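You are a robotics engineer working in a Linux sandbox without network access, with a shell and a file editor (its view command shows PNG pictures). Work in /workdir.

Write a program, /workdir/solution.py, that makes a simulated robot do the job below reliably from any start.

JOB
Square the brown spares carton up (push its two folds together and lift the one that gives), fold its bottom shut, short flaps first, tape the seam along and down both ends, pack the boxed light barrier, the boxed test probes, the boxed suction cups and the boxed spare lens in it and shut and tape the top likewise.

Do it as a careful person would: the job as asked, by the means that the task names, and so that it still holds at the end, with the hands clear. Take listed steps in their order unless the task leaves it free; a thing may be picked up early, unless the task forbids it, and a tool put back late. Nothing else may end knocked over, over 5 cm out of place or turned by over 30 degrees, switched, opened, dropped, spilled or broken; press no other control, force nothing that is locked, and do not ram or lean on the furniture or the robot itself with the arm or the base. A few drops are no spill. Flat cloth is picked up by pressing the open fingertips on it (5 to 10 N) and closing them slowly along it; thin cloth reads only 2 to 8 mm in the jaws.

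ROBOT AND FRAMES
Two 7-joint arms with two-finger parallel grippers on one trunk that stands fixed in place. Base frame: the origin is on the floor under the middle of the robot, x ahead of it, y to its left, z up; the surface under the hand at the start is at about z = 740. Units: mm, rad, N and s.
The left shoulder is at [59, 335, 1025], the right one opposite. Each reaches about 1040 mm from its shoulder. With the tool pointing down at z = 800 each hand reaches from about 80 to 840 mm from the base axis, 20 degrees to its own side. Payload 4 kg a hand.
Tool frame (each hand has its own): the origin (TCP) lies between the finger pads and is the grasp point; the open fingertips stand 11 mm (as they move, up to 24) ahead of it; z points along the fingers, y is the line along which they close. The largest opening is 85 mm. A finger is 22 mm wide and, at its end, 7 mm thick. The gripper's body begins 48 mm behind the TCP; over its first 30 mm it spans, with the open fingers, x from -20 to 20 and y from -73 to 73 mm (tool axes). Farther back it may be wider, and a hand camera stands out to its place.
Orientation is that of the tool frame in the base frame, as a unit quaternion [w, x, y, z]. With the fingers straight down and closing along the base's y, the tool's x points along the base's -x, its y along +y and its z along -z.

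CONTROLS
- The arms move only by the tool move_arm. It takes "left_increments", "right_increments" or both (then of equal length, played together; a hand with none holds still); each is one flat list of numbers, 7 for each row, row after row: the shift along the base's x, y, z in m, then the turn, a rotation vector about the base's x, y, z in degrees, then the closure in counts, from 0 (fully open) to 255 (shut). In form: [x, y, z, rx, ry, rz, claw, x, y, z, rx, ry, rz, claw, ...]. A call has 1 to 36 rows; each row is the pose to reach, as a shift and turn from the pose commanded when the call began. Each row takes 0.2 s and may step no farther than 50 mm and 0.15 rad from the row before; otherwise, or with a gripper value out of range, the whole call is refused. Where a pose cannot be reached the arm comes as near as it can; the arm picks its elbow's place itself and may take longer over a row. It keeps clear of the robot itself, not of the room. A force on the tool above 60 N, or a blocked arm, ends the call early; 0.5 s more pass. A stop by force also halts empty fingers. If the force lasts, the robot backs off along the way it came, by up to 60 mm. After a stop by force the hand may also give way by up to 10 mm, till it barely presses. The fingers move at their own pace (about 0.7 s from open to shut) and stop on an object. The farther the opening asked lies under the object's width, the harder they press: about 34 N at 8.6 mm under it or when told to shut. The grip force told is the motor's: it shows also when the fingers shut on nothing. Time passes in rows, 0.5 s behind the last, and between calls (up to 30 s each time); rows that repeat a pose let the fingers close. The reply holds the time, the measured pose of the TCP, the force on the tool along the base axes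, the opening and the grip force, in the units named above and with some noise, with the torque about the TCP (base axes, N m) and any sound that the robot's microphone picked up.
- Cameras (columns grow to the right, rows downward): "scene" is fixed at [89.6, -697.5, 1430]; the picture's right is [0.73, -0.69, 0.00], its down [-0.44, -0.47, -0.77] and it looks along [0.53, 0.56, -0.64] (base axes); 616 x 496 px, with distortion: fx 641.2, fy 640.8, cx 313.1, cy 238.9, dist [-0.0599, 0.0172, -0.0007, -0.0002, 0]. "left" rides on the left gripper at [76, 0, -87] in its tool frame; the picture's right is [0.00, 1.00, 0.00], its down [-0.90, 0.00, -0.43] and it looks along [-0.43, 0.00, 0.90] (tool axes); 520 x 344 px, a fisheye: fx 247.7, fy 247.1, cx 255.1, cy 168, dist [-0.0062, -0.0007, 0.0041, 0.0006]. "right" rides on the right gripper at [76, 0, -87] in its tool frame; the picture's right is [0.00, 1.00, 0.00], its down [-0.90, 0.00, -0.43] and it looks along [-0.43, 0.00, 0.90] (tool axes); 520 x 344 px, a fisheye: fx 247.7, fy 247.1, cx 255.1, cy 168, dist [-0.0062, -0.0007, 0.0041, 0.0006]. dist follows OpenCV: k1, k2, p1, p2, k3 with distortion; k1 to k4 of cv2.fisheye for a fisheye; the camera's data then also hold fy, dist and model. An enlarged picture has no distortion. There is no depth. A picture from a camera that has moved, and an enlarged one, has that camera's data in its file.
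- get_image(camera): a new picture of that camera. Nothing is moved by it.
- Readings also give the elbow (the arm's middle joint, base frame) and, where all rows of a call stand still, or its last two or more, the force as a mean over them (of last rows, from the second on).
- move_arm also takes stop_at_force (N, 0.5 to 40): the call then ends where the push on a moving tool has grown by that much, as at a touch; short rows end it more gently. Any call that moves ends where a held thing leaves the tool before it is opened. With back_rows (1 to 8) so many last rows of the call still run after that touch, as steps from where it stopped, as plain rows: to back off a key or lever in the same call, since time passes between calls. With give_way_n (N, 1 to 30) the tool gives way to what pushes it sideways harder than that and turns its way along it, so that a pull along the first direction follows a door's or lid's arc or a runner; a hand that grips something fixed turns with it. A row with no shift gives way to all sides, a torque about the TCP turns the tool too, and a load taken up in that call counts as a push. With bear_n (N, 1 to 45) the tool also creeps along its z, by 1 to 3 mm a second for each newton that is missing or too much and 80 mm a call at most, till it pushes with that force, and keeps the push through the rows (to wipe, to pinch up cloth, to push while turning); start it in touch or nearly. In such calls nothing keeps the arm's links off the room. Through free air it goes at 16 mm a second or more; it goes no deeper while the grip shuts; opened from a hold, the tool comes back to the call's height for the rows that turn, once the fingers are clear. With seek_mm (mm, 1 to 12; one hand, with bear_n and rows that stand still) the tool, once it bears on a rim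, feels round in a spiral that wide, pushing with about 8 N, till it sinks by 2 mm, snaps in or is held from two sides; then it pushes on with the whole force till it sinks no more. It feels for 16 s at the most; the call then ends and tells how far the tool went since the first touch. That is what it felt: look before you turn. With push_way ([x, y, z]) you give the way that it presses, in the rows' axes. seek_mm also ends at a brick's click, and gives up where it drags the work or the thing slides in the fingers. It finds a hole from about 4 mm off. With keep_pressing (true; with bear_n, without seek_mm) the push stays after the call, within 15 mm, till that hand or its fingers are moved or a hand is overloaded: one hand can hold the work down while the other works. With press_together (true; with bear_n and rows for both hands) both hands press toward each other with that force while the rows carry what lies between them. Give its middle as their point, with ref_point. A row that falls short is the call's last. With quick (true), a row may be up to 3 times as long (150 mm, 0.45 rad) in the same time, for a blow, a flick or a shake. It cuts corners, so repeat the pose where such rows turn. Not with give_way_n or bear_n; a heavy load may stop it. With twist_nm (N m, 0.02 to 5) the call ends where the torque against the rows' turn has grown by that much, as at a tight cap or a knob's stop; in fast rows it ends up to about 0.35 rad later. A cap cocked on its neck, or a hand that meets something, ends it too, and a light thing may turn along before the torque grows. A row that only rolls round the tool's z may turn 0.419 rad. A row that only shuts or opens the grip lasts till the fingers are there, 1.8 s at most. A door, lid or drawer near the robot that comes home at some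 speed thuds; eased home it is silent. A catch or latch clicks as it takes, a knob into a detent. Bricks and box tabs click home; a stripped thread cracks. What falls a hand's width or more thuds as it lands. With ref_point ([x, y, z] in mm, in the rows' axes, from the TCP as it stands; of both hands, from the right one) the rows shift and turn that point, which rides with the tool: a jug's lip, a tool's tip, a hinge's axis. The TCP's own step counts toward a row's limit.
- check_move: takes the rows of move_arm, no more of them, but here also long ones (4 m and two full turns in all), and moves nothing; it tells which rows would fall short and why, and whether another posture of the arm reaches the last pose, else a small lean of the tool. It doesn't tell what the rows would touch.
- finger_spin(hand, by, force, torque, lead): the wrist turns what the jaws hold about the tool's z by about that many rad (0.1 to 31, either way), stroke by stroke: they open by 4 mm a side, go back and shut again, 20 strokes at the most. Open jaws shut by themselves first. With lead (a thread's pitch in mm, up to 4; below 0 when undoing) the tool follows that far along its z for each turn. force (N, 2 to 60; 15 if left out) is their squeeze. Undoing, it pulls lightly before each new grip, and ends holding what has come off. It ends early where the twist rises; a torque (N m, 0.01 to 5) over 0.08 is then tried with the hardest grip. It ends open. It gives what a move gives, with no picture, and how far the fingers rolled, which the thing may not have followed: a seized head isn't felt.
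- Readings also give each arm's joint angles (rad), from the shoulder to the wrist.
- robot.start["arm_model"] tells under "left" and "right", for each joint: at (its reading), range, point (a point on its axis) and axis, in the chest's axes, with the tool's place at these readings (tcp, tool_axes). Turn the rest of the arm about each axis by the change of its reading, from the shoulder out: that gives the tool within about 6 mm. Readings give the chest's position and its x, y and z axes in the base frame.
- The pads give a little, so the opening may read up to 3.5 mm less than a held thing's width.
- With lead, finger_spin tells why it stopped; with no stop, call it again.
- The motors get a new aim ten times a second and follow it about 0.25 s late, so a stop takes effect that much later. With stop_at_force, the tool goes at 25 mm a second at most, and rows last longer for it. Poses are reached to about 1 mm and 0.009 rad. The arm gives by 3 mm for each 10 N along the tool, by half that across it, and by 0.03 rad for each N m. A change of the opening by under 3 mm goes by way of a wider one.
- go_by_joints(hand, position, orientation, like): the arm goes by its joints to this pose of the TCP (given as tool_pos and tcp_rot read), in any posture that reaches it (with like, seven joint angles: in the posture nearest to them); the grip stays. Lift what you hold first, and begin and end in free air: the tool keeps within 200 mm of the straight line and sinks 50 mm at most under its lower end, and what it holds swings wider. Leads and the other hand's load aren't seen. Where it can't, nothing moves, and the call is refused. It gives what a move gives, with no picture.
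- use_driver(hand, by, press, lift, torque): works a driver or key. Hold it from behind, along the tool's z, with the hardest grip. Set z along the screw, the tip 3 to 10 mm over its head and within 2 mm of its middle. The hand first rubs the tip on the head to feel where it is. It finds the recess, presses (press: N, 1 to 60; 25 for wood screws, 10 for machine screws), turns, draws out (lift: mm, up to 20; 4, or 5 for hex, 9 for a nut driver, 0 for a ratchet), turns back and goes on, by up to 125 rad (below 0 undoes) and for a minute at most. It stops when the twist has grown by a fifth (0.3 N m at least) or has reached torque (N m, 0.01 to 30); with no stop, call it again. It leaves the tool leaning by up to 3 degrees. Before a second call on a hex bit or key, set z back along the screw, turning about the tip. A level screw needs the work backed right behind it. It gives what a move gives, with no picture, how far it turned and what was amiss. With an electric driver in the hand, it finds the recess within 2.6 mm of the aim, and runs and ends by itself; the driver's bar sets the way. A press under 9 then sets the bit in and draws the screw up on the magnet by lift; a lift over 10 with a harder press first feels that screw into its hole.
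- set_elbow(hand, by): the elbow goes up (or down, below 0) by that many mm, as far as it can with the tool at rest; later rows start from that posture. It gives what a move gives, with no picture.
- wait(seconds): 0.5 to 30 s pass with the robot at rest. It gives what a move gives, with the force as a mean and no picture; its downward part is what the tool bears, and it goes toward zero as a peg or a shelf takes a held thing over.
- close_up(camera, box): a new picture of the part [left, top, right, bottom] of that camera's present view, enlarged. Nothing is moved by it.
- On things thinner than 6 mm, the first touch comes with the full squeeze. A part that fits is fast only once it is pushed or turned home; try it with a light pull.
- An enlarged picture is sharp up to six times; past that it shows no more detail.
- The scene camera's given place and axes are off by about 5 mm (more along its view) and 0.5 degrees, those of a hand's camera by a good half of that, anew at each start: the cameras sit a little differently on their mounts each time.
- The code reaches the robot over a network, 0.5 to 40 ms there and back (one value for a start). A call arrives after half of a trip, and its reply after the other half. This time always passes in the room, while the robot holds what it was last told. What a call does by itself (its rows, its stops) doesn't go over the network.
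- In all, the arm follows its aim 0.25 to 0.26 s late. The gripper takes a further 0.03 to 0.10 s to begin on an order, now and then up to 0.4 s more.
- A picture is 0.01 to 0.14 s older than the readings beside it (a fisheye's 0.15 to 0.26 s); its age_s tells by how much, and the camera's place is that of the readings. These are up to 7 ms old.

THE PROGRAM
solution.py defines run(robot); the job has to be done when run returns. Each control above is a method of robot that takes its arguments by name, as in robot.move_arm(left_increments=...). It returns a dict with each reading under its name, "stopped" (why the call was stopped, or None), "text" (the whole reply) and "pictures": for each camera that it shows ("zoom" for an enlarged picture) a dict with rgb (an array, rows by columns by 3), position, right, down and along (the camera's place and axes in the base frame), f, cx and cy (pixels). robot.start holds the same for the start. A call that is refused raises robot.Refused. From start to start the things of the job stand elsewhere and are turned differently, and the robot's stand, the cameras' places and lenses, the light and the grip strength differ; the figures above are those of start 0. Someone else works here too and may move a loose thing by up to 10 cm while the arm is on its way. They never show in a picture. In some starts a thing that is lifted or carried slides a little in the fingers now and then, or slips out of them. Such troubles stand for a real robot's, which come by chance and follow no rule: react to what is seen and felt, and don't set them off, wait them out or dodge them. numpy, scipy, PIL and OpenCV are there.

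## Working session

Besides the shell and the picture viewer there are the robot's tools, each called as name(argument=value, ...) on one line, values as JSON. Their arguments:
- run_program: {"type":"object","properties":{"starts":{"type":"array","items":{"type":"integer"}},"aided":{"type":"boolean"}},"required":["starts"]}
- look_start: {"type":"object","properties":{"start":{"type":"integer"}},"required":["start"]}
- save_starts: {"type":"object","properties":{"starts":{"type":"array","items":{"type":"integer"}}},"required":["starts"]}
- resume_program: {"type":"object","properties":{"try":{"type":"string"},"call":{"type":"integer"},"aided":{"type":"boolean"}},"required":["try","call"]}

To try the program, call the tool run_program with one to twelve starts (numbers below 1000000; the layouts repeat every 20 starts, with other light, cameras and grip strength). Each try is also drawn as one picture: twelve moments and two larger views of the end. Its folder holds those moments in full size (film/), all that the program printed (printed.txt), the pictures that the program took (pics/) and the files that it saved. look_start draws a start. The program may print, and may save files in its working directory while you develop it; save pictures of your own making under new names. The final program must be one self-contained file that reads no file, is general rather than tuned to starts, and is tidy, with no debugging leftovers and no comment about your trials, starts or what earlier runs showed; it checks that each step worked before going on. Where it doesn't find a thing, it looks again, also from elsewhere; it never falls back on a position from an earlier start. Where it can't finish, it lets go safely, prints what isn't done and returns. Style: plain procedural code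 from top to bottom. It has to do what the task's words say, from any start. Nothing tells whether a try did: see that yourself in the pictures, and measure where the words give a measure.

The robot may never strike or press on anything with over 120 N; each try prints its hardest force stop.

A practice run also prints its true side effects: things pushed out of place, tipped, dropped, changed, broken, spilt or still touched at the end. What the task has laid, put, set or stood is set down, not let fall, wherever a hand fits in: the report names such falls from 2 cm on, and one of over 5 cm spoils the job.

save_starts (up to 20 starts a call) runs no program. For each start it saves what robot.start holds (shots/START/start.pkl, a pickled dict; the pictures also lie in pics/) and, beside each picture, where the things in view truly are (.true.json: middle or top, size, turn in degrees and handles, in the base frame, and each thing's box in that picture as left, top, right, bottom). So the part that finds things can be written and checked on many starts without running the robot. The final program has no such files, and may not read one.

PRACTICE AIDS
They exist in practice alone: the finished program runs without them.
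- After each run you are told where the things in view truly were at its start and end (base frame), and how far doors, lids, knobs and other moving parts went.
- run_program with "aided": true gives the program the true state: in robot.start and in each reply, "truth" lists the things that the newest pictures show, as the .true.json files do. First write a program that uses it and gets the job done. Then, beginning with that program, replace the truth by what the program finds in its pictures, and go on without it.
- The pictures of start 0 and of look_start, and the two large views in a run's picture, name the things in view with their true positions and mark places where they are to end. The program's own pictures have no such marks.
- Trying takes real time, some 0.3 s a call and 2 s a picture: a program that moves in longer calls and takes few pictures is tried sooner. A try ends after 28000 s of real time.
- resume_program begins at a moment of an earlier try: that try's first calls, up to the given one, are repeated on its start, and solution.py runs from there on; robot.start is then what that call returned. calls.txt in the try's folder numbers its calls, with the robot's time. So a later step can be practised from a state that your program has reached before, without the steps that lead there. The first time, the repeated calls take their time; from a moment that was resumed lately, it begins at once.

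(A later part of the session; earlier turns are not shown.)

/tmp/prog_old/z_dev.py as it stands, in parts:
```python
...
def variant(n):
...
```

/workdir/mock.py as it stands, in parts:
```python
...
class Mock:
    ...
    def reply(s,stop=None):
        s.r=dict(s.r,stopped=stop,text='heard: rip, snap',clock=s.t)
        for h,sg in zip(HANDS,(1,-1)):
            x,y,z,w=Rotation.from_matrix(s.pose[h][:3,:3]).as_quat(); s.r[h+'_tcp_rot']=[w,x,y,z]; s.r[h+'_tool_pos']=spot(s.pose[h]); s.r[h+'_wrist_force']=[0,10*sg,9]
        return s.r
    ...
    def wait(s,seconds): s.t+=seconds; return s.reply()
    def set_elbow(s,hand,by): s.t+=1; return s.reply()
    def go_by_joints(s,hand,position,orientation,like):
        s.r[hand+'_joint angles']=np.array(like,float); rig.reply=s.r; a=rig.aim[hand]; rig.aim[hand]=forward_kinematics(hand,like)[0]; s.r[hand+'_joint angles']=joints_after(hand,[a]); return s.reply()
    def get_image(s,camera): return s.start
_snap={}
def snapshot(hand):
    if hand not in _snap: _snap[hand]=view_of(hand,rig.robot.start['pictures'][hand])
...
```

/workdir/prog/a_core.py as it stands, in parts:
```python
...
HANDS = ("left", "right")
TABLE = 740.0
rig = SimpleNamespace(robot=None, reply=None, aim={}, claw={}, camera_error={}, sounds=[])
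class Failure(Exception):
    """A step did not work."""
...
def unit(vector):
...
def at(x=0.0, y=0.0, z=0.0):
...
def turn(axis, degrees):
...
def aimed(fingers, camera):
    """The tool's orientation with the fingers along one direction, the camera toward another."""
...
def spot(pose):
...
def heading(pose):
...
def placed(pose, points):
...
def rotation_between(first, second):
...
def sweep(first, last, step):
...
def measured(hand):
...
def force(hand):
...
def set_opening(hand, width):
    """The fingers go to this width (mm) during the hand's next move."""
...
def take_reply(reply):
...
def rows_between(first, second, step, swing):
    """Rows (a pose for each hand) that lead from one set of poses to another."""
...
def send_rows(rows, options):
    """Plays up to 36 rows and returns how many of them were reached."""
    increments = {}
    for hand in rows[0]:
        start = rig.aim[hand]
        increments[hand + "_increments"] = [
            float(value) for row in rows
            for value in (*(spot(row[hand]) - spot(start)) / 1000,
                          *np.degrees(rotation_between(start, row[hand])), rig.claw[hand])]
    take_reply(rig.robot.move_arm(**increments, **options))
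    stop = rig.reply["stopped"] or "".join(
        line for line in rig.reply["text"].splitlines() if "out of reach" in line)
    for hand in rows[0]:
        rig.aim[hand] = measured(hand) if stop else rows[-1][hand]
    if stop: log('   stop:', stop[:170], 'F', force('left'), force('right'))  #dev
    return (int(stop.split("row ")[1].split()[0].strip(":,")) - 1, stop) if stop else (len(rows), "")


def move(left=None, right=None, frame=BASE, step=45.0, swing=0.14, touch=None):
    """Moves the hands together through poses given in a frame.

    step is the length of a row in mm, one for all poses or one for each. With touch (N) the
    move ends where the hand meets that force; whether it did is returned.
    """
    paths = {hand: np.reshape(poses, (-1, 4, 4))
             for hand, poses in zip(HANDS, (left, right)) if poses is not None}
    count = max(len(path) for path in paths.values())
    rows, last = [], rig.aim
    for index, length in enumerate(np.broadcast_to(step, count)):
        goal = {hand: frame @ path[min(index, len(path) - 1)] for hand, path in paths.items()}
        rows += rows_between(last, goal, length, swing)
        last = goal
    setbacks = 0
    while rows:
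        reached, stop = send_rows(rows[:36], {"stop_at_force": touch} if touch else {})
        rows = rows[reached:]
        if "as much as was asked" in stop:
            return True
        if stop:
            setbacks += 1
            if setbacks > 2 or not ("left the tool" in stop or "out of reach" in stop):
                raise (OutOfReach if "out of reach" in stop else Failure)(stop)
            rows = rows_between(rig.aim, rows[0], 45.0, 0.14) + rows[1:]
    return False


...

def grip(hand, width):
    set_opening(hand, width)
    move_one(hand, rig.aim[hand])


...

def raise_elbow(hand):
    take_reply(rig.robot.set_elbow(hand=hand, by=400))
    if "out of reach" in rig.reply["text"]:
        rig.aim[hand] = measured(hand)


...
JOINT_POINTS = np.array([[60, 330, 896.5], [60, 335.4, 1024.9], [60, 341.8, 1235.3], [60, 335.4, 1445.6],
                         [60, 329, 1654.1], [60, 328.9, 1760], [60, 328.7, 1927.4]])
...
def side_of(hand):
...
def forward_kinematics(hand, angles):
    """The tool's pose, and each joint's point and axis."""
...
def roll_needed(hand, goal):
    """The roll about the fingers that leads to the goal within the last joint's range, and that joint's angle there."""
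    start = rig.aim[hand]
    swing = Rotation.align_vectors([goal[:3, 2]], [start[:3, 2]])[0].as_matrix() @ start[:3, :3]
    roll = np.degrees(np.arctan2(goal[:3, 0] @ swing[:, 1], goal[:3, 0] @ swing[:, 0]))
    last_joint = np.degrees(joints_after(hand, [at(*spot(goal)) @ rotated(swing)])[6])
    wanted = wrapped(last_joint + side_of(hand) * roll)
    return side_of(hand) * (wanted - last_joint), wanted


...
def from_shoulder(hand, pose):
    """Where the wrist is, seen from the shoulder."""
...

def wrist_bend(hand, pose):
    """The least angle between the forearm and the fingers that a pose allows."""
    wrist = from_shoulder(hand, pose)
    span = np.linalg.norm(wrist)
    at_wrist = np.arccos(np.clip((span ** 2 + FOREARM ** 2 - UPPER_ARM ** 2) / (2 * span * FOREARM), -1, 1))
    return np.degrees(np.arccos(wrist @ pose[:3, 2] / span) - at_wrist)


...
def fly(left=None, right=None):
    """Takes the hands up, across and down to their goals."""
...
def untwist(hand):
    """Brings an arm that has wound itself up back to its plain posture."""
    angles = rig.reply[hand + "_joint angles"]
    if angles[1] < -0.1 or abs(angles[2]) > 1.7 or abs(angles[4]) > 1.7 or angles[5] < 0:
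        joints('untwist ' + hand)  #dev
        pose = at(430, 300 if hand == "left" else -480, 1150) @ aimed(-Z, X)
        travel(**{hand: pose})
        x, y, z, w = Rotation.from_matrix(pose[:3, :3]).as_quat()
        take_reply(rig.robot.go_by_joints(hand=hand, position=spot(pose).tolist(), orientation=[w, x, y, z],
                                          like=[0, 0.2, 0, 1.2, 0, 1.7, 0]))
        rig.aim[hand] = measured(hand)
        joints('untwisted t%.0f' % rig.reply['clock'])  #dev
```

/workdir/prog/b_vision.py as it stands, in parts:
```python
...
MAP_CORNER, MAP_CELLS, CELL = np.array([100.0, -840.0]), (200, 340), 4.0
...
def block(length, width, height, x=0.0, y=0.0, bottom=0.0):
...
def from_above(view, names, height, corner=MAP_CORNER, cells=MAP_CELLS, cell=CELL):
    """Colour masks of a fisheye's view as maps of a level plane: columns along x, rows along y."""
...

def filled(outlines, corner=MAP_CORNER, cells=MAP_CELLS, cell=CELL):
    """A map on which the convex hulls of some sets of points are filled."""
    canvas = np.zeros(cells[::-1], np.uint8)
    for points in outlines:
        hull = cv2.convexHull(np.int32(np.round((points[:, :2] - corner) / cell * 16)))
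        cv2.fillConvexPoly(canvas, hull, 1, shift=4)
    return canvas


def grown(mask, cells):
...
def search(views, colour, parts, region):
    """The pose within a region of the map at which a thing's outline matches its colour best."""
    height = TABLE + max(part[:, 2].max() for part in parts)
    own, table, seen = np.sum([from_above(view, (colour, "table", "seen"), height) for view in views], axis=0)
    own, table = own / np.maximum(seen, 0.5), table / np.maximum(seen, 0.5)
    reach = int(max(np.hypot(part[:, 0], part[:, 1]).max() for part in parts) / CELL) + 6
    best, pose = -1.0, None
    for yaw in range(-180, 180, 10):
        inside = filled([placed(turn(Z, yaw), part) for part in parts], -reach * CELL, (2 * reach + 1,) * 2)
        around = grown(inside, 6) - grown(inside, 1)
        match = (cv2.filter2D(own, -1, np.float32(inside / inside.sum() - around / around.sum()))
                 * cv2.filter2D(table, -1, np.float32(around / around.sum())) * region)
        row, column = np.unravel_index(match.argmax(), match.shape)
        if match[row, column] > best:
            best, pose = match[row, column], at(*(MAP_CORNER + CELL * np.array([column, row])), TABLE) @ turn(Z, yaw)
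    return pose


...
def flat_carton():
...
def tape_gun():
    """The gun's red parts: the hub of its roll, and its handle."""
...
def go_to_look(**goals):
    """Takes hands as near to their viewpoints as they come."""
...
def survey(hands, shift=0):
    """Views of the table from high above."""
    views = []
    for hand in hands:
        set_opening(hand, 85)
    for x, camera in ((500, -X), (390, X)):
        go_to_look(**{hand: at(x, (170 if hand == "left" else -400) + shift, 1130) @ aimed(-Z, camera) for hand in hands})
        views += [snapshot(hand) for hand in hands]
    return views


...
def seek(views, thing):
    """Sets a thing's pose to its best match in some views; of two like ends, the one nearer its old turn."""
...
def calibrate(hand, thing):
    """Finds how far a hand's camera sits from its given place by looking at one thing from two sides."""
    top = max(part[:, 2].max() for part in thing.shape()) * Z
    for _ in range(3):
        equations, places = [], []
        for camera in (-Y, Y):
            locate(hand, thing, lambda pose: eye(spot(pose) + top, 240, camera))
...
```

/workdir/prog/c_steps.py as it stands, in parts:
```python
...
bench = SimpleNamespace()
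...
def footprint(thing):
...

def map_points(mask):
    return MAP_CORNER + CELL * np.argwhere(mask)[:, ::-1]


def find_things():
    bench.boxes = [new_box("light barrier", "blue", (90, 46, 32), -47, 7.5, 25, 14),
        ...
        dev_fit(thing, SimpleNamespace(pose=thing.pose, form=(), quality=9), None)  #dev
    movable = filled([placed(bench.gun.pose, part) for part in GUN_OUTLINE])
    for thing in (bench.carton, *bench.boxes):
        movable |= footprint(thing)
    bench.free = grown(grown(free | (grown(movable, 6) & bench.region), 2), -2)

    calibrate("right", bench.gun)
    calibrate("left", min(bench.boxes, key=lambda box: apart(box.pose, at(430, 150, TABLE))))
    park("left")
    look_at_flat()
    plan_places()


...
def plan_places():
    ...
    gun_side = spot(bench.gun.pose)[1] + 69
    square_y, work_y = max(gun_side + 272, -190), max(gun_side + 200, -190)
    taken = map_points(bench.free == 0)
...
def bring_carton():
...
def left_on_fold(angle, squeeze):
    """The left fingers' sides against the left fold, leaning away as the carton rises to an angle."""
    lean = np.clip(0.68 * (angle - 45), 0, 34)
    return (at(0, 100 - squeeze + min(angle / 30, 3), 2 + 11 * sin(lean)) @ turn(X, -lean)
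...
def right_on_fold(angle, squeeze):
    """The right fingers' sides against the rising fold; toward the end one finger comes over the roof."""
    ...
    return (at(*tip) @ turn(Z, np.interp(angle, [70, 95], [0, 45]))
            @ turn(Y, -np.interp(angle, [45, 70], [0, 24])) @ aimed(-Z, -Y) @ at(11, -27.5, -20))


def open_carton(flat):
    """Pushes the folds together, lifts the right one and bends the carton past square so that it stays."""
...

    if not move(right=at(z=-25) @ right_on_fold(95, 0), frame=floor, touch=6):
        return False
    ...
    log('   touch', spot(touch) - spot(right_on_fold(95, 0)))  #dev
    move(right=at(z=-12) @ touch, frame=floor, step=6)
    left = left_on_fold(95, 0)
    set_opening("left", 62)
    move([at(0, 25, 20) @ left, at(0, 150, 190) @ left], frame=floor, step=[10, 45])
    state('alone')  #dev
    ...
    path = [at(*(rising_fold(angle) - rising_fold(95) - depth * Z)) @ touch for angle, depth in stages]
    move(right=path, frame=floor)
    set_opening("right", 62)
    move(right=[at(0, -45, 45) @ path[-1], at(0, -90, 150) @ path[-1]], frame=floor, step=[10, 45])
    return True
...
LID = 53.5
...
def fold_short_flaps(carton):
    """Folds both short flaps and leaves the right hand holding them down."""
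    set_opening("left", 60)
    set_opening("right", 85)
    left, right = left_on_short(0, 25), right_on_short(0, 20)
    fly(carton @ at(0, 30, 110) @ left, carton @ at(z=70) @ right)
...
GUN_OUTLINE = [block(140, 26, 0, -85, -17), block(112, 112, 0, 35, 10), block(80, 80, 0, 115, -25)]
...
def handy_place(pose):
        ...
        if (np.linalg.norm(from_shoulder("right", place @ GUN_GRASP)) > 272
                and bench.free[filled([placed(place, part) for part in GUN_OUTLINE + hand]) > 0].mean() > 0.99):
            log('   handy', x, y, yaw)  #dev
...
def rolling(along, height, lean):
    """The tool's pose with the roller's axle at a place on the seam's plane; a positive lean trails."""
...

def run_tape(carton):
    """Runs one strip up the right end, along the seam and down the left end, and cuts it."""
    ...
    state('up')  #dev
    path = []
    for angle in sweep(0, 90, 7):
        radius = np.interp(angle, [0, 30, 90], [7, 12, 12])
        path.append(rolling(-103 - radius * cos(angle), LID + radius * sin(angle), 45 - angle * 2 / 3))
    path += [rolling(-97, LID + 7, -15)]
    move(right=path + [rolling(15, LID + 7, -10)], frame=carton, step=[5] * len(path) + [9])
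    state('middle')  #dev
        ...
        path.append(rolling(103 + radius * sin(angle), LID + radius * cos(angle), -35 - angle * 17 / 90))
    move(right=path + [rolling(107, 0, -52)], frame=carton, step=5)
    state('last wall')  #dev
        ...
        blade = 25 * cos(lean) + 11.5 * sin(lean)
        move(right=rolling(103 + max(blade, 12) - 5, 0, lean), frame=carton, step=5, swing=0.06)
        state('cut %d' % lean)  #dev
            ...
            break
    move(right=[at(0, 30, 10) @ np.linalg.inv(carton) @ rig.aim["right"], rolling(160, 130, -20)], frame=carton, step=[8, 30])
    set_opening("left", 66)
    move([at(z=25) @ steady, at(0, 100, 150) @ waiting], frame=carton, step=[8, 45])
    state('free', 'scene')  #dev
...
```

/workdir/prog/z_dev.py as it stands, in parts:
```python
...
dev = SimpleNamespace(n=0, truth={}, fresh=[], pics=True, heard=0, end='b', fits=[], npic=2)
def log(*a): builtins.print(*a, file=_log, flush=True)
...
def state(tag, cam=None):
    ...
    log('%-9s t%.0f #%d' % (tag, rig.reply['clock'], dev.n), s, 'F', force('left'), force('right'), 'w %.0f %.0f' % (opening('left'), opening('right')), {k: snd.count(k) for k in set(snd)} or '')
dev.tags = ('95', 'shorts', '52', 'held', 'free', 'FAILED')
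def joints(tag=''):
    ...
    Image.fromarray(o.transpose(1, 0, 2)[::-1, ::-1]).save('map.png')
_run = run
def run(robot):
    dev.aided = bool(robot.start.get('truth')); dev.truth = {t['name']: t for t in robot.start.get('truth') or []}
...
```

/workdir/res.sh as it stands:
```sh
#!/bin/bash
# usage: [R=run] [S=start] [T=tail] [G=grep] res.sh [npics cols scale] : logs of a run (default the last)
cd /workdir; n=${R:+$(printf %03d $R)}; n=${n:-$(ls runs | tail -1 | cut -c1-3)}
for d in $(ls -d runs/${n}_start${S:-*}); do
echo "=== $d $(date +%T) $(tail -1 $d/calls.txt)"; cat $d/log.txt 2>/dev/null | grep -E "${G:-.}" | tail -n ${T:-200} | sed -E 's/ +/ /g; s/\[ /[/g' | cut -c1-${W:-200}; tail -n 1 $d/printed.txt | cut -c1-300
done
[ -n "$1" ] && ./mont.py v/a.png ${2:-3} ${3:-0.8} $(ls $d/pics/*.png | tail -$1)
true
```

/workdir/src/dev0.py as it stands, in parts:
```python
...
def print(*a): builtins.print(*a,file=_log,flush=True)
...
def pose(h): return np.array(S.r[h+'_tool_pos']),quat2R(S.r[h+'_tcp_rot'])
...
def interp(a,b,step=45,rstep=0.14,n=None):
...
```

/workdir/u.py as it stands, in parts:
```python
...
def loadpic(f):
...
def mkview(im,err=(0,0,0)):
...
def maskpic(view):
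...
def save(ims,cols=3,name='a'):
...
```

run_program(starts=[34], aided=true)

```text
start 34: the program ran to its end; ended at 62 s after 28 calls; force stops 0; side effects: none; picture: runs/045_start34/film.png
truly, at the start (base frame, mm): brown spares carton middle [397.0, -17.0, 742.0], turned -104.0 degrees; boxed light barrier middle [277.0, 192.0, 756.0], turned -119.0 degrees; brown spares carton inside top [354.0, -6.0, 813.0], turned -104.0 degrees; boxed test probes middle [397.0, 262.0, 753.0], turned -151.0 degrees; boxed suction cups middle [475.0, 162.0, 757.0], turned 31.0 degrees; boxed spare lens middle [513.0, 257.0, 760.0], turned 149.0 degrees; cream tape roll middle [550.0, 400.0, 764.0], turned -90.0 degrees; brown spares carton front top flap middle [480.0, -38.0, 742.0], turned to 0.0 degrees (shut 90.0, open 0.0); brown spares carton left top flap middle [484.0, -8.0, 748.0], turned to 0.0 degrees (shut 90.0, open 0.0); leaflet middle [749.0, -64.0, 873.0], turned -93.0 degrees; brown spares carton back top flap middle [446.0, -174.0, 751.0], turned to 0.0 degrees (shut 90.0, open 0.0); brown spares carton left wall middle [404.0, 13.0, 748.0], turned to 2.0 degrees (shut 90.0, open 0.0); brown spares carton back wall middle [362.0, -152.0, 751.0], turned to 178.0 degrees (shut 90.0, open 0.0); cream tape roll middle [280.0, 410.0, 764.0], turned -90.0 degrees; brown spares carton left bottom flap middle [324.0, 33.0, 748.0], turned to 0.0 degrees (shut 90.0, open 0.0); brown spares carton front bottom flap middle [313.0, 5.0, 742.0], turned to 0.0 degrees (shut 90.0, open 0.0)
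truly, at the end (base frame, mm): brown spares carton middle [397.0, -17.0, 742.0], turned -104.0 degrees; boxed light barrier middle [277.0, 192.0, 756.0], turned -119.0 degrees; brown spares carton inside top [354.0, -6.0, 813.0], turned -104.0 degrees; boxed test probes middle [397.0, 262.0, 753.0], turned -151.0 degrees; boxed suction cups middle [475.0, 162.0, 757.0], turned 31.0 degrees; boxed spare lens middle [513.0, 257.0, 760.0], turned 149.0 degrees; brown spares carton left wall middle [404.0, 13.0, 748.0], turned to 2.0 degrees (shut 90.0, open 0.0); brown spares carton left top flap middle [484.0, -8.0, 748.0], turned to 0.0 degrees (shut 90.0, open 0.0); brown spares carton left bottom flap middle [324.0, 33.0, 748.0], turned to 0.0 degrees (shut 90.0, open 0.0); brown spares carton front top flap middle [480.0, -38.0, 742.0], turned to 0.0 degrees (shut 90.0, open 0.0); brown spares carton front bottom flap middle [313.0, 5.0, 742.0], turned to 0.0 degrees (shut 90.0, open 0.0); red tape gun middle [389.0, -416.0, 769.0], turned 10.0 degrees; brown tape roll middle [530.0, -610.0, 764.0], turned -90.0 degrees; brown tape roll middle [310.0, -610.0, 764.0], turned -90.0 degrees; brown spares carton back wall middle [362.0, -152.0, 751.0], turned to 178.0 degrees (shut 90.0, open 0.0); brown spares carton back top flap middle [446.0, -174.0, 751.0], turned to 0.0 degrees (shut 90.0, open 0.0)
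truly, parts that move: brown spares carton front top flap turns from 90 (shut) to 0 (open) degrees: 0 at the start, 0 to 0 on the way, 0 at the end; brown spares carton left top flap turns from 90 (shut) to 0 (open) degrees: 0 at the start, 0 to 0 on the way, 0 at the end; brown spares carton back top flap turns from 90 (shut) to 0 (open) degrees: 0 at the start, 0 to 0 on the way, 0 at the end; brown spares carton left wall turns from 90 (shut) to 0 (open) degrees: 2 at the start, 2 to 2 on the way, 2 at the end; brown spares carton back wall turns from 90 (shut) to 0 (open) degrees: 178 at the start, 178 to 178 on the way, 178 at the end; brown spares carton left bottom flap turns from 90 (shut) to 0 (open) degrees: 0 at the start, 0 to 0 on the way, 0 at the end; brown spares carton front bottom flap turns from 90 (shut) to 0 (open) degrees: 0 at the start, 0 to 0 on the way, 0 at the end; brown spares carton back bottom flap turns from 90 (shut) to 0 (open) degrees: 0 at the start, 0 to 0 on the way, 0 at the end
```

```bash
cd /workdir; W=400 ./res.sh
```

```text
=== runs/045_start34 06:40:09 28 61.9 s move_arm
30 -32
-34
left 400 t18.6 -3 [205.4, 251.2, 1411.7] [0.5 0.4 0.1 2.1 -1.6 0.8 -0.9] clock: 18.6 left_tool_pos: [432.6, -67.3, 989.1] left_tcp_rot: [0.353, 0.568, 0.681, -0.298] left_wr
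left -60 t21.5 -40 [153.5, 78.9, 1348.2] [1.2 0.7 1.2 2.1 -1.7 1.4 -0.9] clock: 21.5 left_tool_pos: [432.6, -67.4, 988.8] left_tcp_rot: [0.353, 0.569, 0.681, -0.297] left_wr
left -60 t22.9 -57 [151.7, 14.0, 1288.8] [1.3 0.9 1.5 2.1 -1.8 1.7 -1. ] clock: 22.9 left_tool_pos: [432.2, -67.3, 988.6] left_tcp_rot: [0.353, 0.568, 0.681, -0.298] left_wr
left 400 t25.4 -15 [182.9, 193.5, 1403.0] [0.9 0.4 0.6 2.1 -1.6 1. -0.9] clock: 25.4 left_tool_pos: [432.4, -67.1, 989.1] left_tcp_rot: [0.353, 0.568, 0.681, -0.298] left_wr
-22
left -100 t31.4 68 [427.3, 433.7, 1202.7] [-0.3 1.1 -1.3 1. 0.1 1.4 -1.7] clock: 31.4 left_tool_pos: [532.6, 4.4, 1042.9] left_tcp_rot: [0.234, 0.769, 0.441, -0.4] left_wrist
67
left 400 t35.8 10 [374.7, 221.3, 1285.9] [0.3 0.9 -0.2 1. -0.8 1.4 -1.2] clock: 35.8 left_tool_pos: [498.3, -149.4, 990.8] left_tcp_rot: [0.234, 0.769, 0.44, -0.4] left_wris
left -120 t39.1 72 [458.3, 337.1, 1164.2] [0. 1.3 -1.4 1. 0.3 1.2 -1.9] clock: 39.1 left_tool_pos: [498.6, -149.4, 990.6] left_tcp_rot: [0.233, 0.769, 0.44, -0.4] left_wris
34
left 400 t44.8 12 [132.9, 372.6, 1436.8] [-0.5 0.2 -0.8 1.4 0.1 1.6 -1.9] clock: 44.8 left_tool_pos: [430.1, 279.0, 1121.4] left_tcp_rot: [-0.003, 0.705, 0.709, 0.001] left_w
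left -80 t47.5 60 [236.7, 514.5, 1355.3] [-0.8 0.7 -1.8 1.4 0.7 1.8 -2.4] clock: 47.5 left_tool_pos: [430.3, 279.0, 1121.2] left_tcp_rot: [-0.003, 0.705, 0.709, 0.0] left_wri
right 400 t49.1 -17 [186.1, -324.7, 1427.2] [0.1 0.3 0.9 1.4 -0.2 1.6 0.7] clock: 49.1 left_tool_pos: [430.2, 278.9, 1121.3] left_tcp_rot: [-0.003, 0.705, 0.709, 0.0] left_wri
right -80 t51.6 -65 [319.9, -237.8, 1343.3] [0.4 0.7 1.8 1.4 -0.7 1.9 1.2] clock: 51.6 left_tool_pos: [430.2, 279.0, 1121.4] left_tcp_rot: [-0.003, 0.705, 0.709, 0.0] left_wri
61
8
50
```

```bash
cd /workdir; cat > /tmp/a.py <<'E'
exec(open('/workdir/u.py').read())
ims=[]
for st in (26,):
  fs=[f for f in sorted(glob.glob(f'runs/041_start{st}/pics/*.png')) if 'scene' not in f][:6]
  V=[mkview(loadpic(f)) for f in fs]
  for v,f in zip(V,fs):
    if 'right' in f: ims+=[np.vstack([v.picture['rgb'],maskpic(v)])]
save(ims,3)
E
python3 /tmp/a.py
```

```text
(no output)
```

View /workdir/v/a.png

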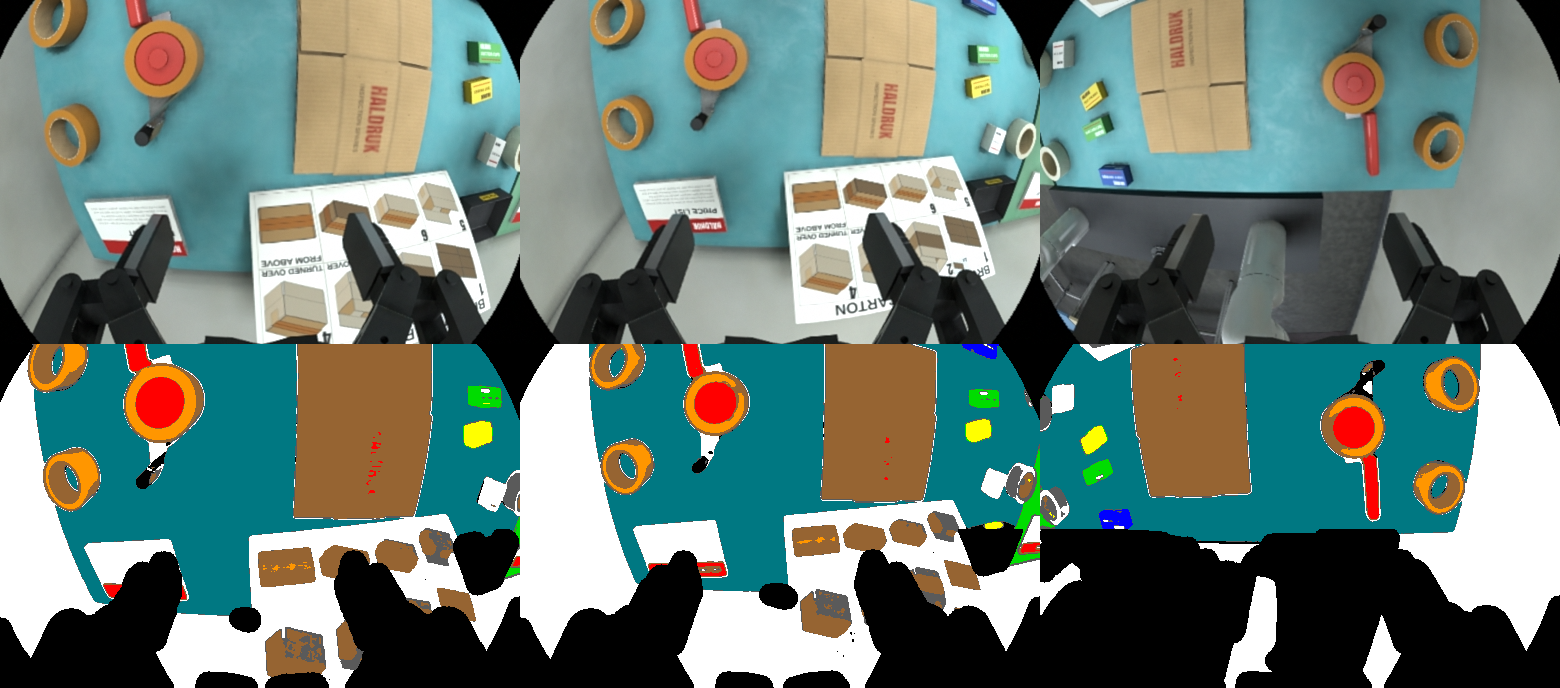

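```bash
cd /workdir; cat > /tmp/a.py <<'E'
exec(open('/workdir/u.py').read())
fs=[f for f in sorted(glob.glob(f'runs/041_start26/pics/*.png')) if 'scene' not in f][:6]
V=[mkview(loadpic(f)) for f in fs]
own, table, seen = np.sum([from_above(view, ('red', "table", "seen"), 795) for view in V], axis=0)
own, table = own / np.maximum(seen, 0.5), table / np.maximum(seen, 0.5)
o=np.uint8(np.dstack([own,table,seen/6])*255)
free = grown(grown(np.max([from_above(view, ["table"], TABLE)[0] for view in V], axis=0) > 0.5, -2), 2)
P=search(V,'red',tape_gun(),np.ones_like(free)); print(spot(P),heading(P))
save([cv2.resize(x.transpose(1,0,2)[::-1,::-1],None,fx=2,fy=2) for x in (o,np.dstack([free*255]*3))],2)
E
python3 /tmp/a.py
```

```text
[ 432. -540.  740.] 80.0
```

View /workdir/v/a.png

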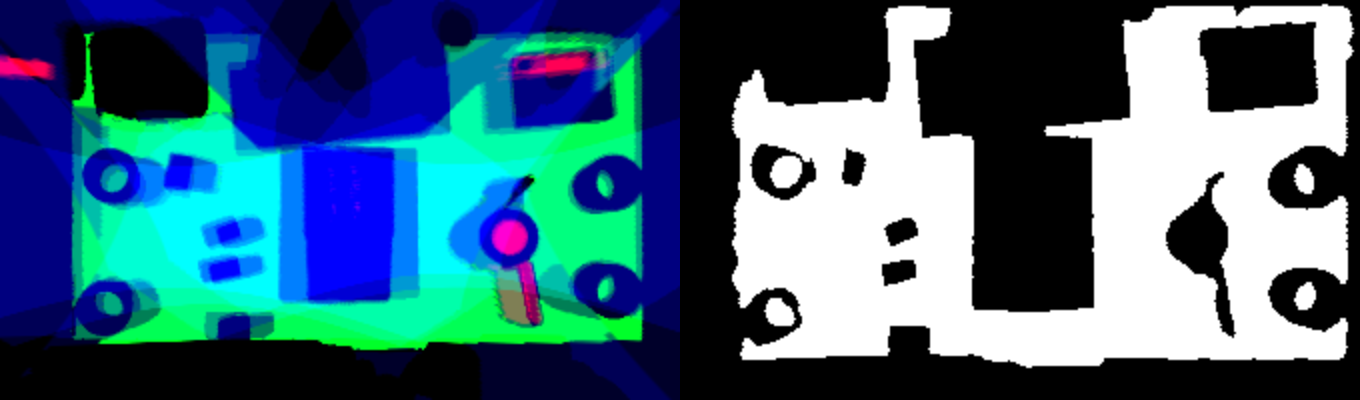

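```bash
cd /workdir; python3 - <<'E'
def sub(s,a,b,n=1):
    assert s.count(a)>=1,a
    return s.replace(a,b)
p='prog/b_vision.py'; s=open(p).read()
s=sub(s,'''    own, table, seen = np.sum([from_above(view, (colour, "table", "seen"), height) for view in views], axis=0)
    own, table = own / np.maximum(seen, 0.5), table / np.maximum(seen, 0.5)
''','''    own, table, seen = np.sum([np.float32(steepness(view) ** 8) * from_above(view, (colour, "table", "seen"), height)
                               for view in views], axis=0)
    own, table = own / np.maximum(seen, 0.005), table / np.maximum(seen, 0.005)
''')
s=sub(s,'''def filled(''','''def steepness(view):
    """A map of how steeply a view looks down on the table, 1 at the most."""
    offsets = map_points(np.ones(MAP_CELLS[::-1])) - view.position[:2]
    drop = view.position[2] - TABLE
    return (drop / np.hypot(drop, np.hypot(*offsets.T))).reshape(MAP_CELLS[::-1])


def map_points(mask):
    return MAP_CORNER + CELL * np.argwhere(mask)[:, ::-1]


def filled(''')
s=sub(s,'''    for x, camera in ((500, -X), (390, X)):
        go_to_look(**{hand: at(x, (170 if hand == "left" else -400) + shift, 1130) @ aimed(-Z, camera) for hand in hands})
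''','''    for x, tilt in ((390, 0), (530, 25)):
        go_to_look(**{hand: at(x, (170 if hand == "left" else -400) + shift, 1130) @ turn(Y, -tilt) @ aimed(-Z, X)
                      for hand in hands})
''')
open(p,'w').write(s)

p='prog/a_core.py'; s=open(p).read()
s=sub(s,'''    for hand in rows[0]:
        rig.aim[hand] = measured(hand) if stop else rows[-1][hand]
''','''    for hand in HANDS if rig.reply["stopped"] else rows[0]:
        rig.aim[hand] = measured(hand) if stop else rows[-1][hand]
''')
s=sub(s,'''    setbacks = 0
    while rows:
''','''    setbacks, before = 0, dict(rig.aim)
    while rows:
''')
s=sub(s,'''            rows = rows_between(rig.aim, rows[0], 45.0, 0.14) + rows[1:]
''','''            rows = [before | row for row in rows]
            rows = rows_between(rig.aim, rows[0], 45.0, 0.14) + rows[1:]
''')
s=sub(s,'''def grip(hand, width):''','''def loosen(*hands):
    """Opens fingers a little during their next move, so that what they press on does not count as held."""
    for hand in hands:
        rig.claw[hand] = max(rig.claw[hand] - 12, 0)


def grip(hand, width):''')
s=sub(s,'''def raise_elbow(hand):
    take_reply(rig.robot.set_elbow(hand=hand, by=400))
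''','''def raise_elbow(hand, by=400):
    take_reply(rig.robot.set_elbow(hand=hand, by=by))
''')
s=sub(s,'''    return side_of(hand) * (wanted - last_joint), wanted
''','''    now = np.degrees(rig.reply[hand + "_joint angles"][6])
    return side_of(hand) * (np.clip(now + wanted - last_joint, -168, 168) - now), wanted
''')
s=sub(s,'''def wrist_bend(''','''def elbow_swing(hand):
    """How far the elbow is swung outward from its highest place, in degrees."""
    way = unit(from_shoulder(hand, measured(hand)))
    up = unit(Z - way * way[2])
    elbow = rig.reply[hand + "_elbow"] - JOINT_POINTS[1] * (1, side_of(hand), 1)
    return np.degrees(np.arctan2(elbow @ np.cross(up, way) * side_of(hand), elbow @ up))


def wrist_bend(''')
s=sub(s,'''    angles = rig.reply[hand + "_joint angles"]
    if angles[1] < -0.1 or abs(angles[2]) > 1.7 or abs(angles[4]) > 1.7 or angles[5] < 0:
''','''    if abs(elbow_swing(hand)) > 30:
        raise_elbow(hand)
    angles = rig.reply[hand + "_joint angles"]
    if angles[1] < -0.1 or abs(angles[2]) > 1.7 or abs(angles[4]) > 1.7 or angles[5] < 0:
''')
open(p,'w').write(s)

p='prog/c_steps.py'; s=open(p).read()
s=sub(s,'''def map_points(mask):
    return MAP_CORNER + CELL * np.argwhere(mask)[:, ::-1]


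''','')
s=sub(s,'''    movable = filled([placed(bench.gun.pose, part) for part in GUN_OUTLINE])
    for thing in (bench.carton, *bench.boxes):
        movable |= footprint(thing)
    bench.free = grown(grown(free | (grown(movable, 6) & bench.region), 2), -2)

    calibrate("right", bench.gun)
''','''    calibrate("right", bench.gun)
    movable = filled([placed(bench.gun.pose, part) for part in GUN_OUTLINE])
    for thing in (bench.carton, *bench.boxes):
        movable |= footprint(thing)
    bench.free = grown(grown(free | (grown(movable, 6) & bench.region), 2), -2)
''')
s=sub(s,"max(gun_side + 272, -190)","max(gun_side + 295, -190)")
s=sub(s,"lean = np.clip(0.68 * (angle - 45), 0, 34)","lean = np.clip(0.68 * (angle - 45), 5, 34)")
s=sub(s,'''@ turn(Y, -np.interp(angle, [45, 70], [0, 24])) @ aimed''','''@ turn(X, -np.interp(angle, [25, 45], [8, 0]))
            @ turn(Y, -np.interp(angle, [45, 70], [0, 24])) @ aimed''')
old=s[s.index('def open_carton'):s.index('    if not move(right=at(z=-25) @ right_on_fold(95, 0)')]
new='''def open_carton(flat, squeeze):
    """Pushes the folds together, lifts the right one and bends the carton past square so that it stays."""
    def both_on_folds(stages):
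        move([left_on_fold(*stage) for stage in stages], [right_on_fold(*stage) for stage in stages], floor)

    floor = flat @ at(0, 70, 0)
    left, right = left_on_fold(2.4, -15), right_on_fold(2.4, -15)
    for hand in HANDS:
        set_opening(hand, 51)
    fly(floor @ at(z=130) @ left, floor @ at(z=130) @ right)
    for hand in HANDS:
        raise_elbow(hand)
    move([at(z=15) @ left, left], [at(z=15) @ right, right], floor, step=[45, 8])

    stages = [(2.4, reach) for reach in (*np.linspace(-8, squeeze, 7), squeeze, squeeze, squeeze)]
    angles = np.r_[sweep(2.4, 6, 0.9)[1:], sweep(6, 12, 1.5)[1:], sweep(12, 45, 3)[1:]]
    stages += zip(angles, np.interp(angles, [6, 12, 25, 45], [squeeze, 14, 5, 1.5]))
    both_on_folds(stages)
    state('45')  #dev
    loosen(*HANDS)
    if (force("left") - force("right")) @ flat[:3, 1] / 2 > 13:
        both_on_folds([(angle, -3) for angle in (25, 12, 2.4)] + [(2.4, -15)])
        return False
    both_on_folds([(angle, np.interp(angle, [45, 92], [1.5, 0])) for angle in sweep(45, 95, 3)[1:]])
    state('95')  #dev

    loosen(*HANDS)
'''
s=s.replace(old,new)
s=sub(s,'''    move(right=at(z=-12) @ touch, frame=floor, step=6)
    left = left_on_fold(95, 0)
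    set_opening("left", 62)
''','''    move(right=at(z=-12) @ touch, frame=floor, step=6)
    left = left_on_fold(95, 0)
    loosen("left")
''')
s=sub(s,'''    move(right=path, frame=floor)
    set_opening("right", 62)
''','''    loosen("right")
    move(right=path, frame=floor)
    loosen("right")
''')
s=sub(s,'''    for _ in range(3):
        bring_carton()
        if open_carton(carton.pose):''','''    for squeeze in (25, 29, 31):
        bring_carton()
        if open_carton(carton.pose, squeeze):''')
s=sub(s,'''bench.free[filled([placed(place, part) for part in GUN_OUTLINE + hand]) > 0].mean() > 0.99''','''bench.free[filled([placed(place, part) for part in GUN_OUTLINE + hand]) > 0].all()''')
old=s[s.index('def run_tape'):s.index('    path = []\n    for angle in sweep(0, 90, 7):\n        radius = np.interp(angle, [0, 30, 90]')]
new='''def roll(carton, poses, **options):
    """Moves the gun while the left hand holds the carton."""
    loosen("left")
    move(np.linalg.inv(carton) @ rig.aim["left"], poses, carton, **options)


def start_tape(carton):
    """Presses the tape's end on the right wall and rolls up to the edge."""
    move(right=[rolling(-190, 90, 45), rolling(-135, 0, 45)], frame=carton)
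    rig.sounds = []
    dev.heard = 0  #dev
    for lean in dev.leans:
        roll(carton, [rolling(-125, 0, lean), rolling(-105, 0, lean), rolling(-107, 30, lean)], step=5)
        state('start %d' % lean)  #dev
        if "rip" in rig.sounds:
            return
        move(right=rolling(-125, 30, lean), frame=carton, step=9)
    raise Failure("the tape does not stick")


def run_tape(carton):
    """Runs one strip up the right end, along the seam and down the left end, and cuts it."""
    hold = np.linalg.inv(carton) @ rig.aim["left"]
    start_tape(carton)
    roll(carton, rolling(-108, 50, 45), step=5)
    state('up')  #dev
'''
s=s.replace(old,new)
s=sub(s,"move(right=path + [rolling(15, LID + 7, -10)], frame=carton, step=[5] * len(path) + [9])","roll(carton, path, step=5)\n    roll(carton, rolling(15, LID + 7, -10), step=9)")
s=sub(s,'''    set_opening("left", 60)
    move([at(z=27) @ hold, at(40, 70, 47) @ hold, waiting], frame=carton, step=[8, 30, 45])
''','''    loosen("left")
    move([at(z=27) @ hold, at(40, 70, 47) @ hold, waiting], frame=carton, step=[8, 30, 45])
    set_opening("left", 56)
    raise_elbow("left", -80)
    log('   swing', elbow_swing('left'))  #dev
    if elbow_swing("left") < 0:
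        raise_elbow("left")
''')
s=sub(s,"move(right=path + [rolling(107, 0, -52)], frame=carton, step=5)","roll(carton, path, step=5)\n    roll(carton, rolling(107, 0, -52), step=5)")
s=sub(s,"move(right=rolling(103 + max(blade, 12) - 5, 0, lean), frame=carton, step=5, swing=0.06)","roll(carton, rolling(103 + max(blade, 12) - 5, 0, lean), step=5, swing=0.06)")
s=sub(s,'''    move(right=[at(0, 30, 10) @ np.linalg.inv(carton) @ rig.aim["right"], rolling(160, 130, -20)], frame=carton, step=[8, 30])
    set_opening("left", 66)
''','''    roll(carton, [at(0, 30, 10) @ np.linalg.inv(carton) @ rig.aim["right"], rolling(160, 130, -20)], step=[8, 30])
    loosen("left")
''')
open(p,'w').write(s)
p='prog/z_dev.py'; s=open(p).read()
s=sub(s,"_run = run\n",'''def variant(n):
    import fcntl
    with open('/workdir/variant.cnt', 'r+') as f:
        fcntl.flock(f, fcntl.LOCK_EX); k = int(f.read() or 0); f.seek(0); f.write(str(k + 1)); f.truncate()
    log('VARIANT', k % n); return k % n
dev.leans = [(62, 54, 46, 38, 30), (18, 27, 36, 45, 54)][variant(2)]
_run = run
''')
s=sub(s,"dev.tags = ('95',","dev.tags = ('45', '95',")
open(p,'w').write(s)
p='mock.py'; s=open(p).read()
s=sub(s,"s.r[h+'_wrist_force']=[0,10*sg,9]","s.r[h+'_wrist_force']=[0,10*sg,9]; s.r[h+'_elbow']=forward_kinematics(h,s.r[h+'_joint angles'])[1][3]")
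s=sub(s,"def set_elbow(s,hand,by): s.t+=1; return s.reply()",'''def set_elbow(s,hand,by):
        s.t+=2; q=np.array(s.r[hand+'_joint angles'])
        for _ in range(60*(by>0)):
            T,P,A=forward_kinematics(hand,q); J=np.r_[np.cross(A,spot(T)-P).T/300,A.T]; n=np.linalg.svd(J)[2][-1]; g=np.cross(A[:3],P[3]-P[:3])[:,2]@n[:3]
            q+=n*np.clip(g/300,-.08,.08)+np.linalg.pinv(J)@np.r_[(spot(s.pose[hand])-spot(T))/300,rotation_between(T,s.pose[hand])]
        s.r[hand+'_joint angles']=q; return s.reply()''')
open(p,'w').write(s)
E
cat > /tmp/a.py <<'E'
exec(open('/workdir/u.py').read())
for st in (21,24,26,34):
    fs=[f for f in sorted(glob.glob(f'runs/041_start{st}/pics/*.png')) if 'scene' not in f][:6]
    V=[mkview(loadpic(f)) for f in fs]; one=np.ones(MAP_CELLS[::-1])
    print(st,*[(spot(P)[:2],round(heading(P))) for P in [search(V,c,p,one) for c,p in (('red',tape_gun()),('brown',flat_carton()),('blue',[block(90,46,32)]),('yellow',[block(70,42,26)]),('green',[block(80,40,34)]),('white',[block(66,48,40)]))]])
E
python3 /tmp/a.py | sed 's/array//g'; ./mk.sh a_core.py b_vision.py c_steps.py z_dev.py; python3 mock.py 0 1 2 4 6 14 2>&1 | grep -v "^The carton"
```

```text
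21 (([ 492., -552.]), 10) (([ 428., -276.]), -160) (([520., 172.]), -160) (([372.,   0.]), -40) (([492.,  64.]), -180) (([484., -36.]), -70)
24 (([ 440., -556.]), 10) (([ 464., -240.]), -170) (([320.,  12.]), -60) (([456., 160.]), -80) (([504.,  40.]), -10) (([628.,  88.]), -150)
26 (([ 392., -512.]), 10) (([ 448., -184.]), -90) (([236.,  56.]), -90) (([436.,  68.]), -70) (([356.,  76.]), -80) (([556., 160.]), -10)
34 (([ 392., -416.]), 10) (([376., -84.]), -10) (([280., 196.]), -120) (([400., 264.]), -150) (([472., 164.]), -150) (([512., 256.]), -120)
0 t660 #343 [('left', 'J7', 'go_to_look'), ('left', 'J7', 'grip'), ('left', 'J7', 'lower_into_carton'), ('right', 'near', 'return_gun')]
1 t648 #331 [('left', 'J7', 'go_to_look')]
2 t622 #311 [('left', 'J7', 'go_to_look')]
4 t627 #319 [('left', 'near', 'grip'), ('left', 'near', 'put_box_down')]
6 t652 #335 [('right', 'J7', 'grip'), ('right', 'J7', 'return_gun'), ('right', 'near', 'return_gun')]
14 t688 #370 [('left', 'near', 'carry')]
```

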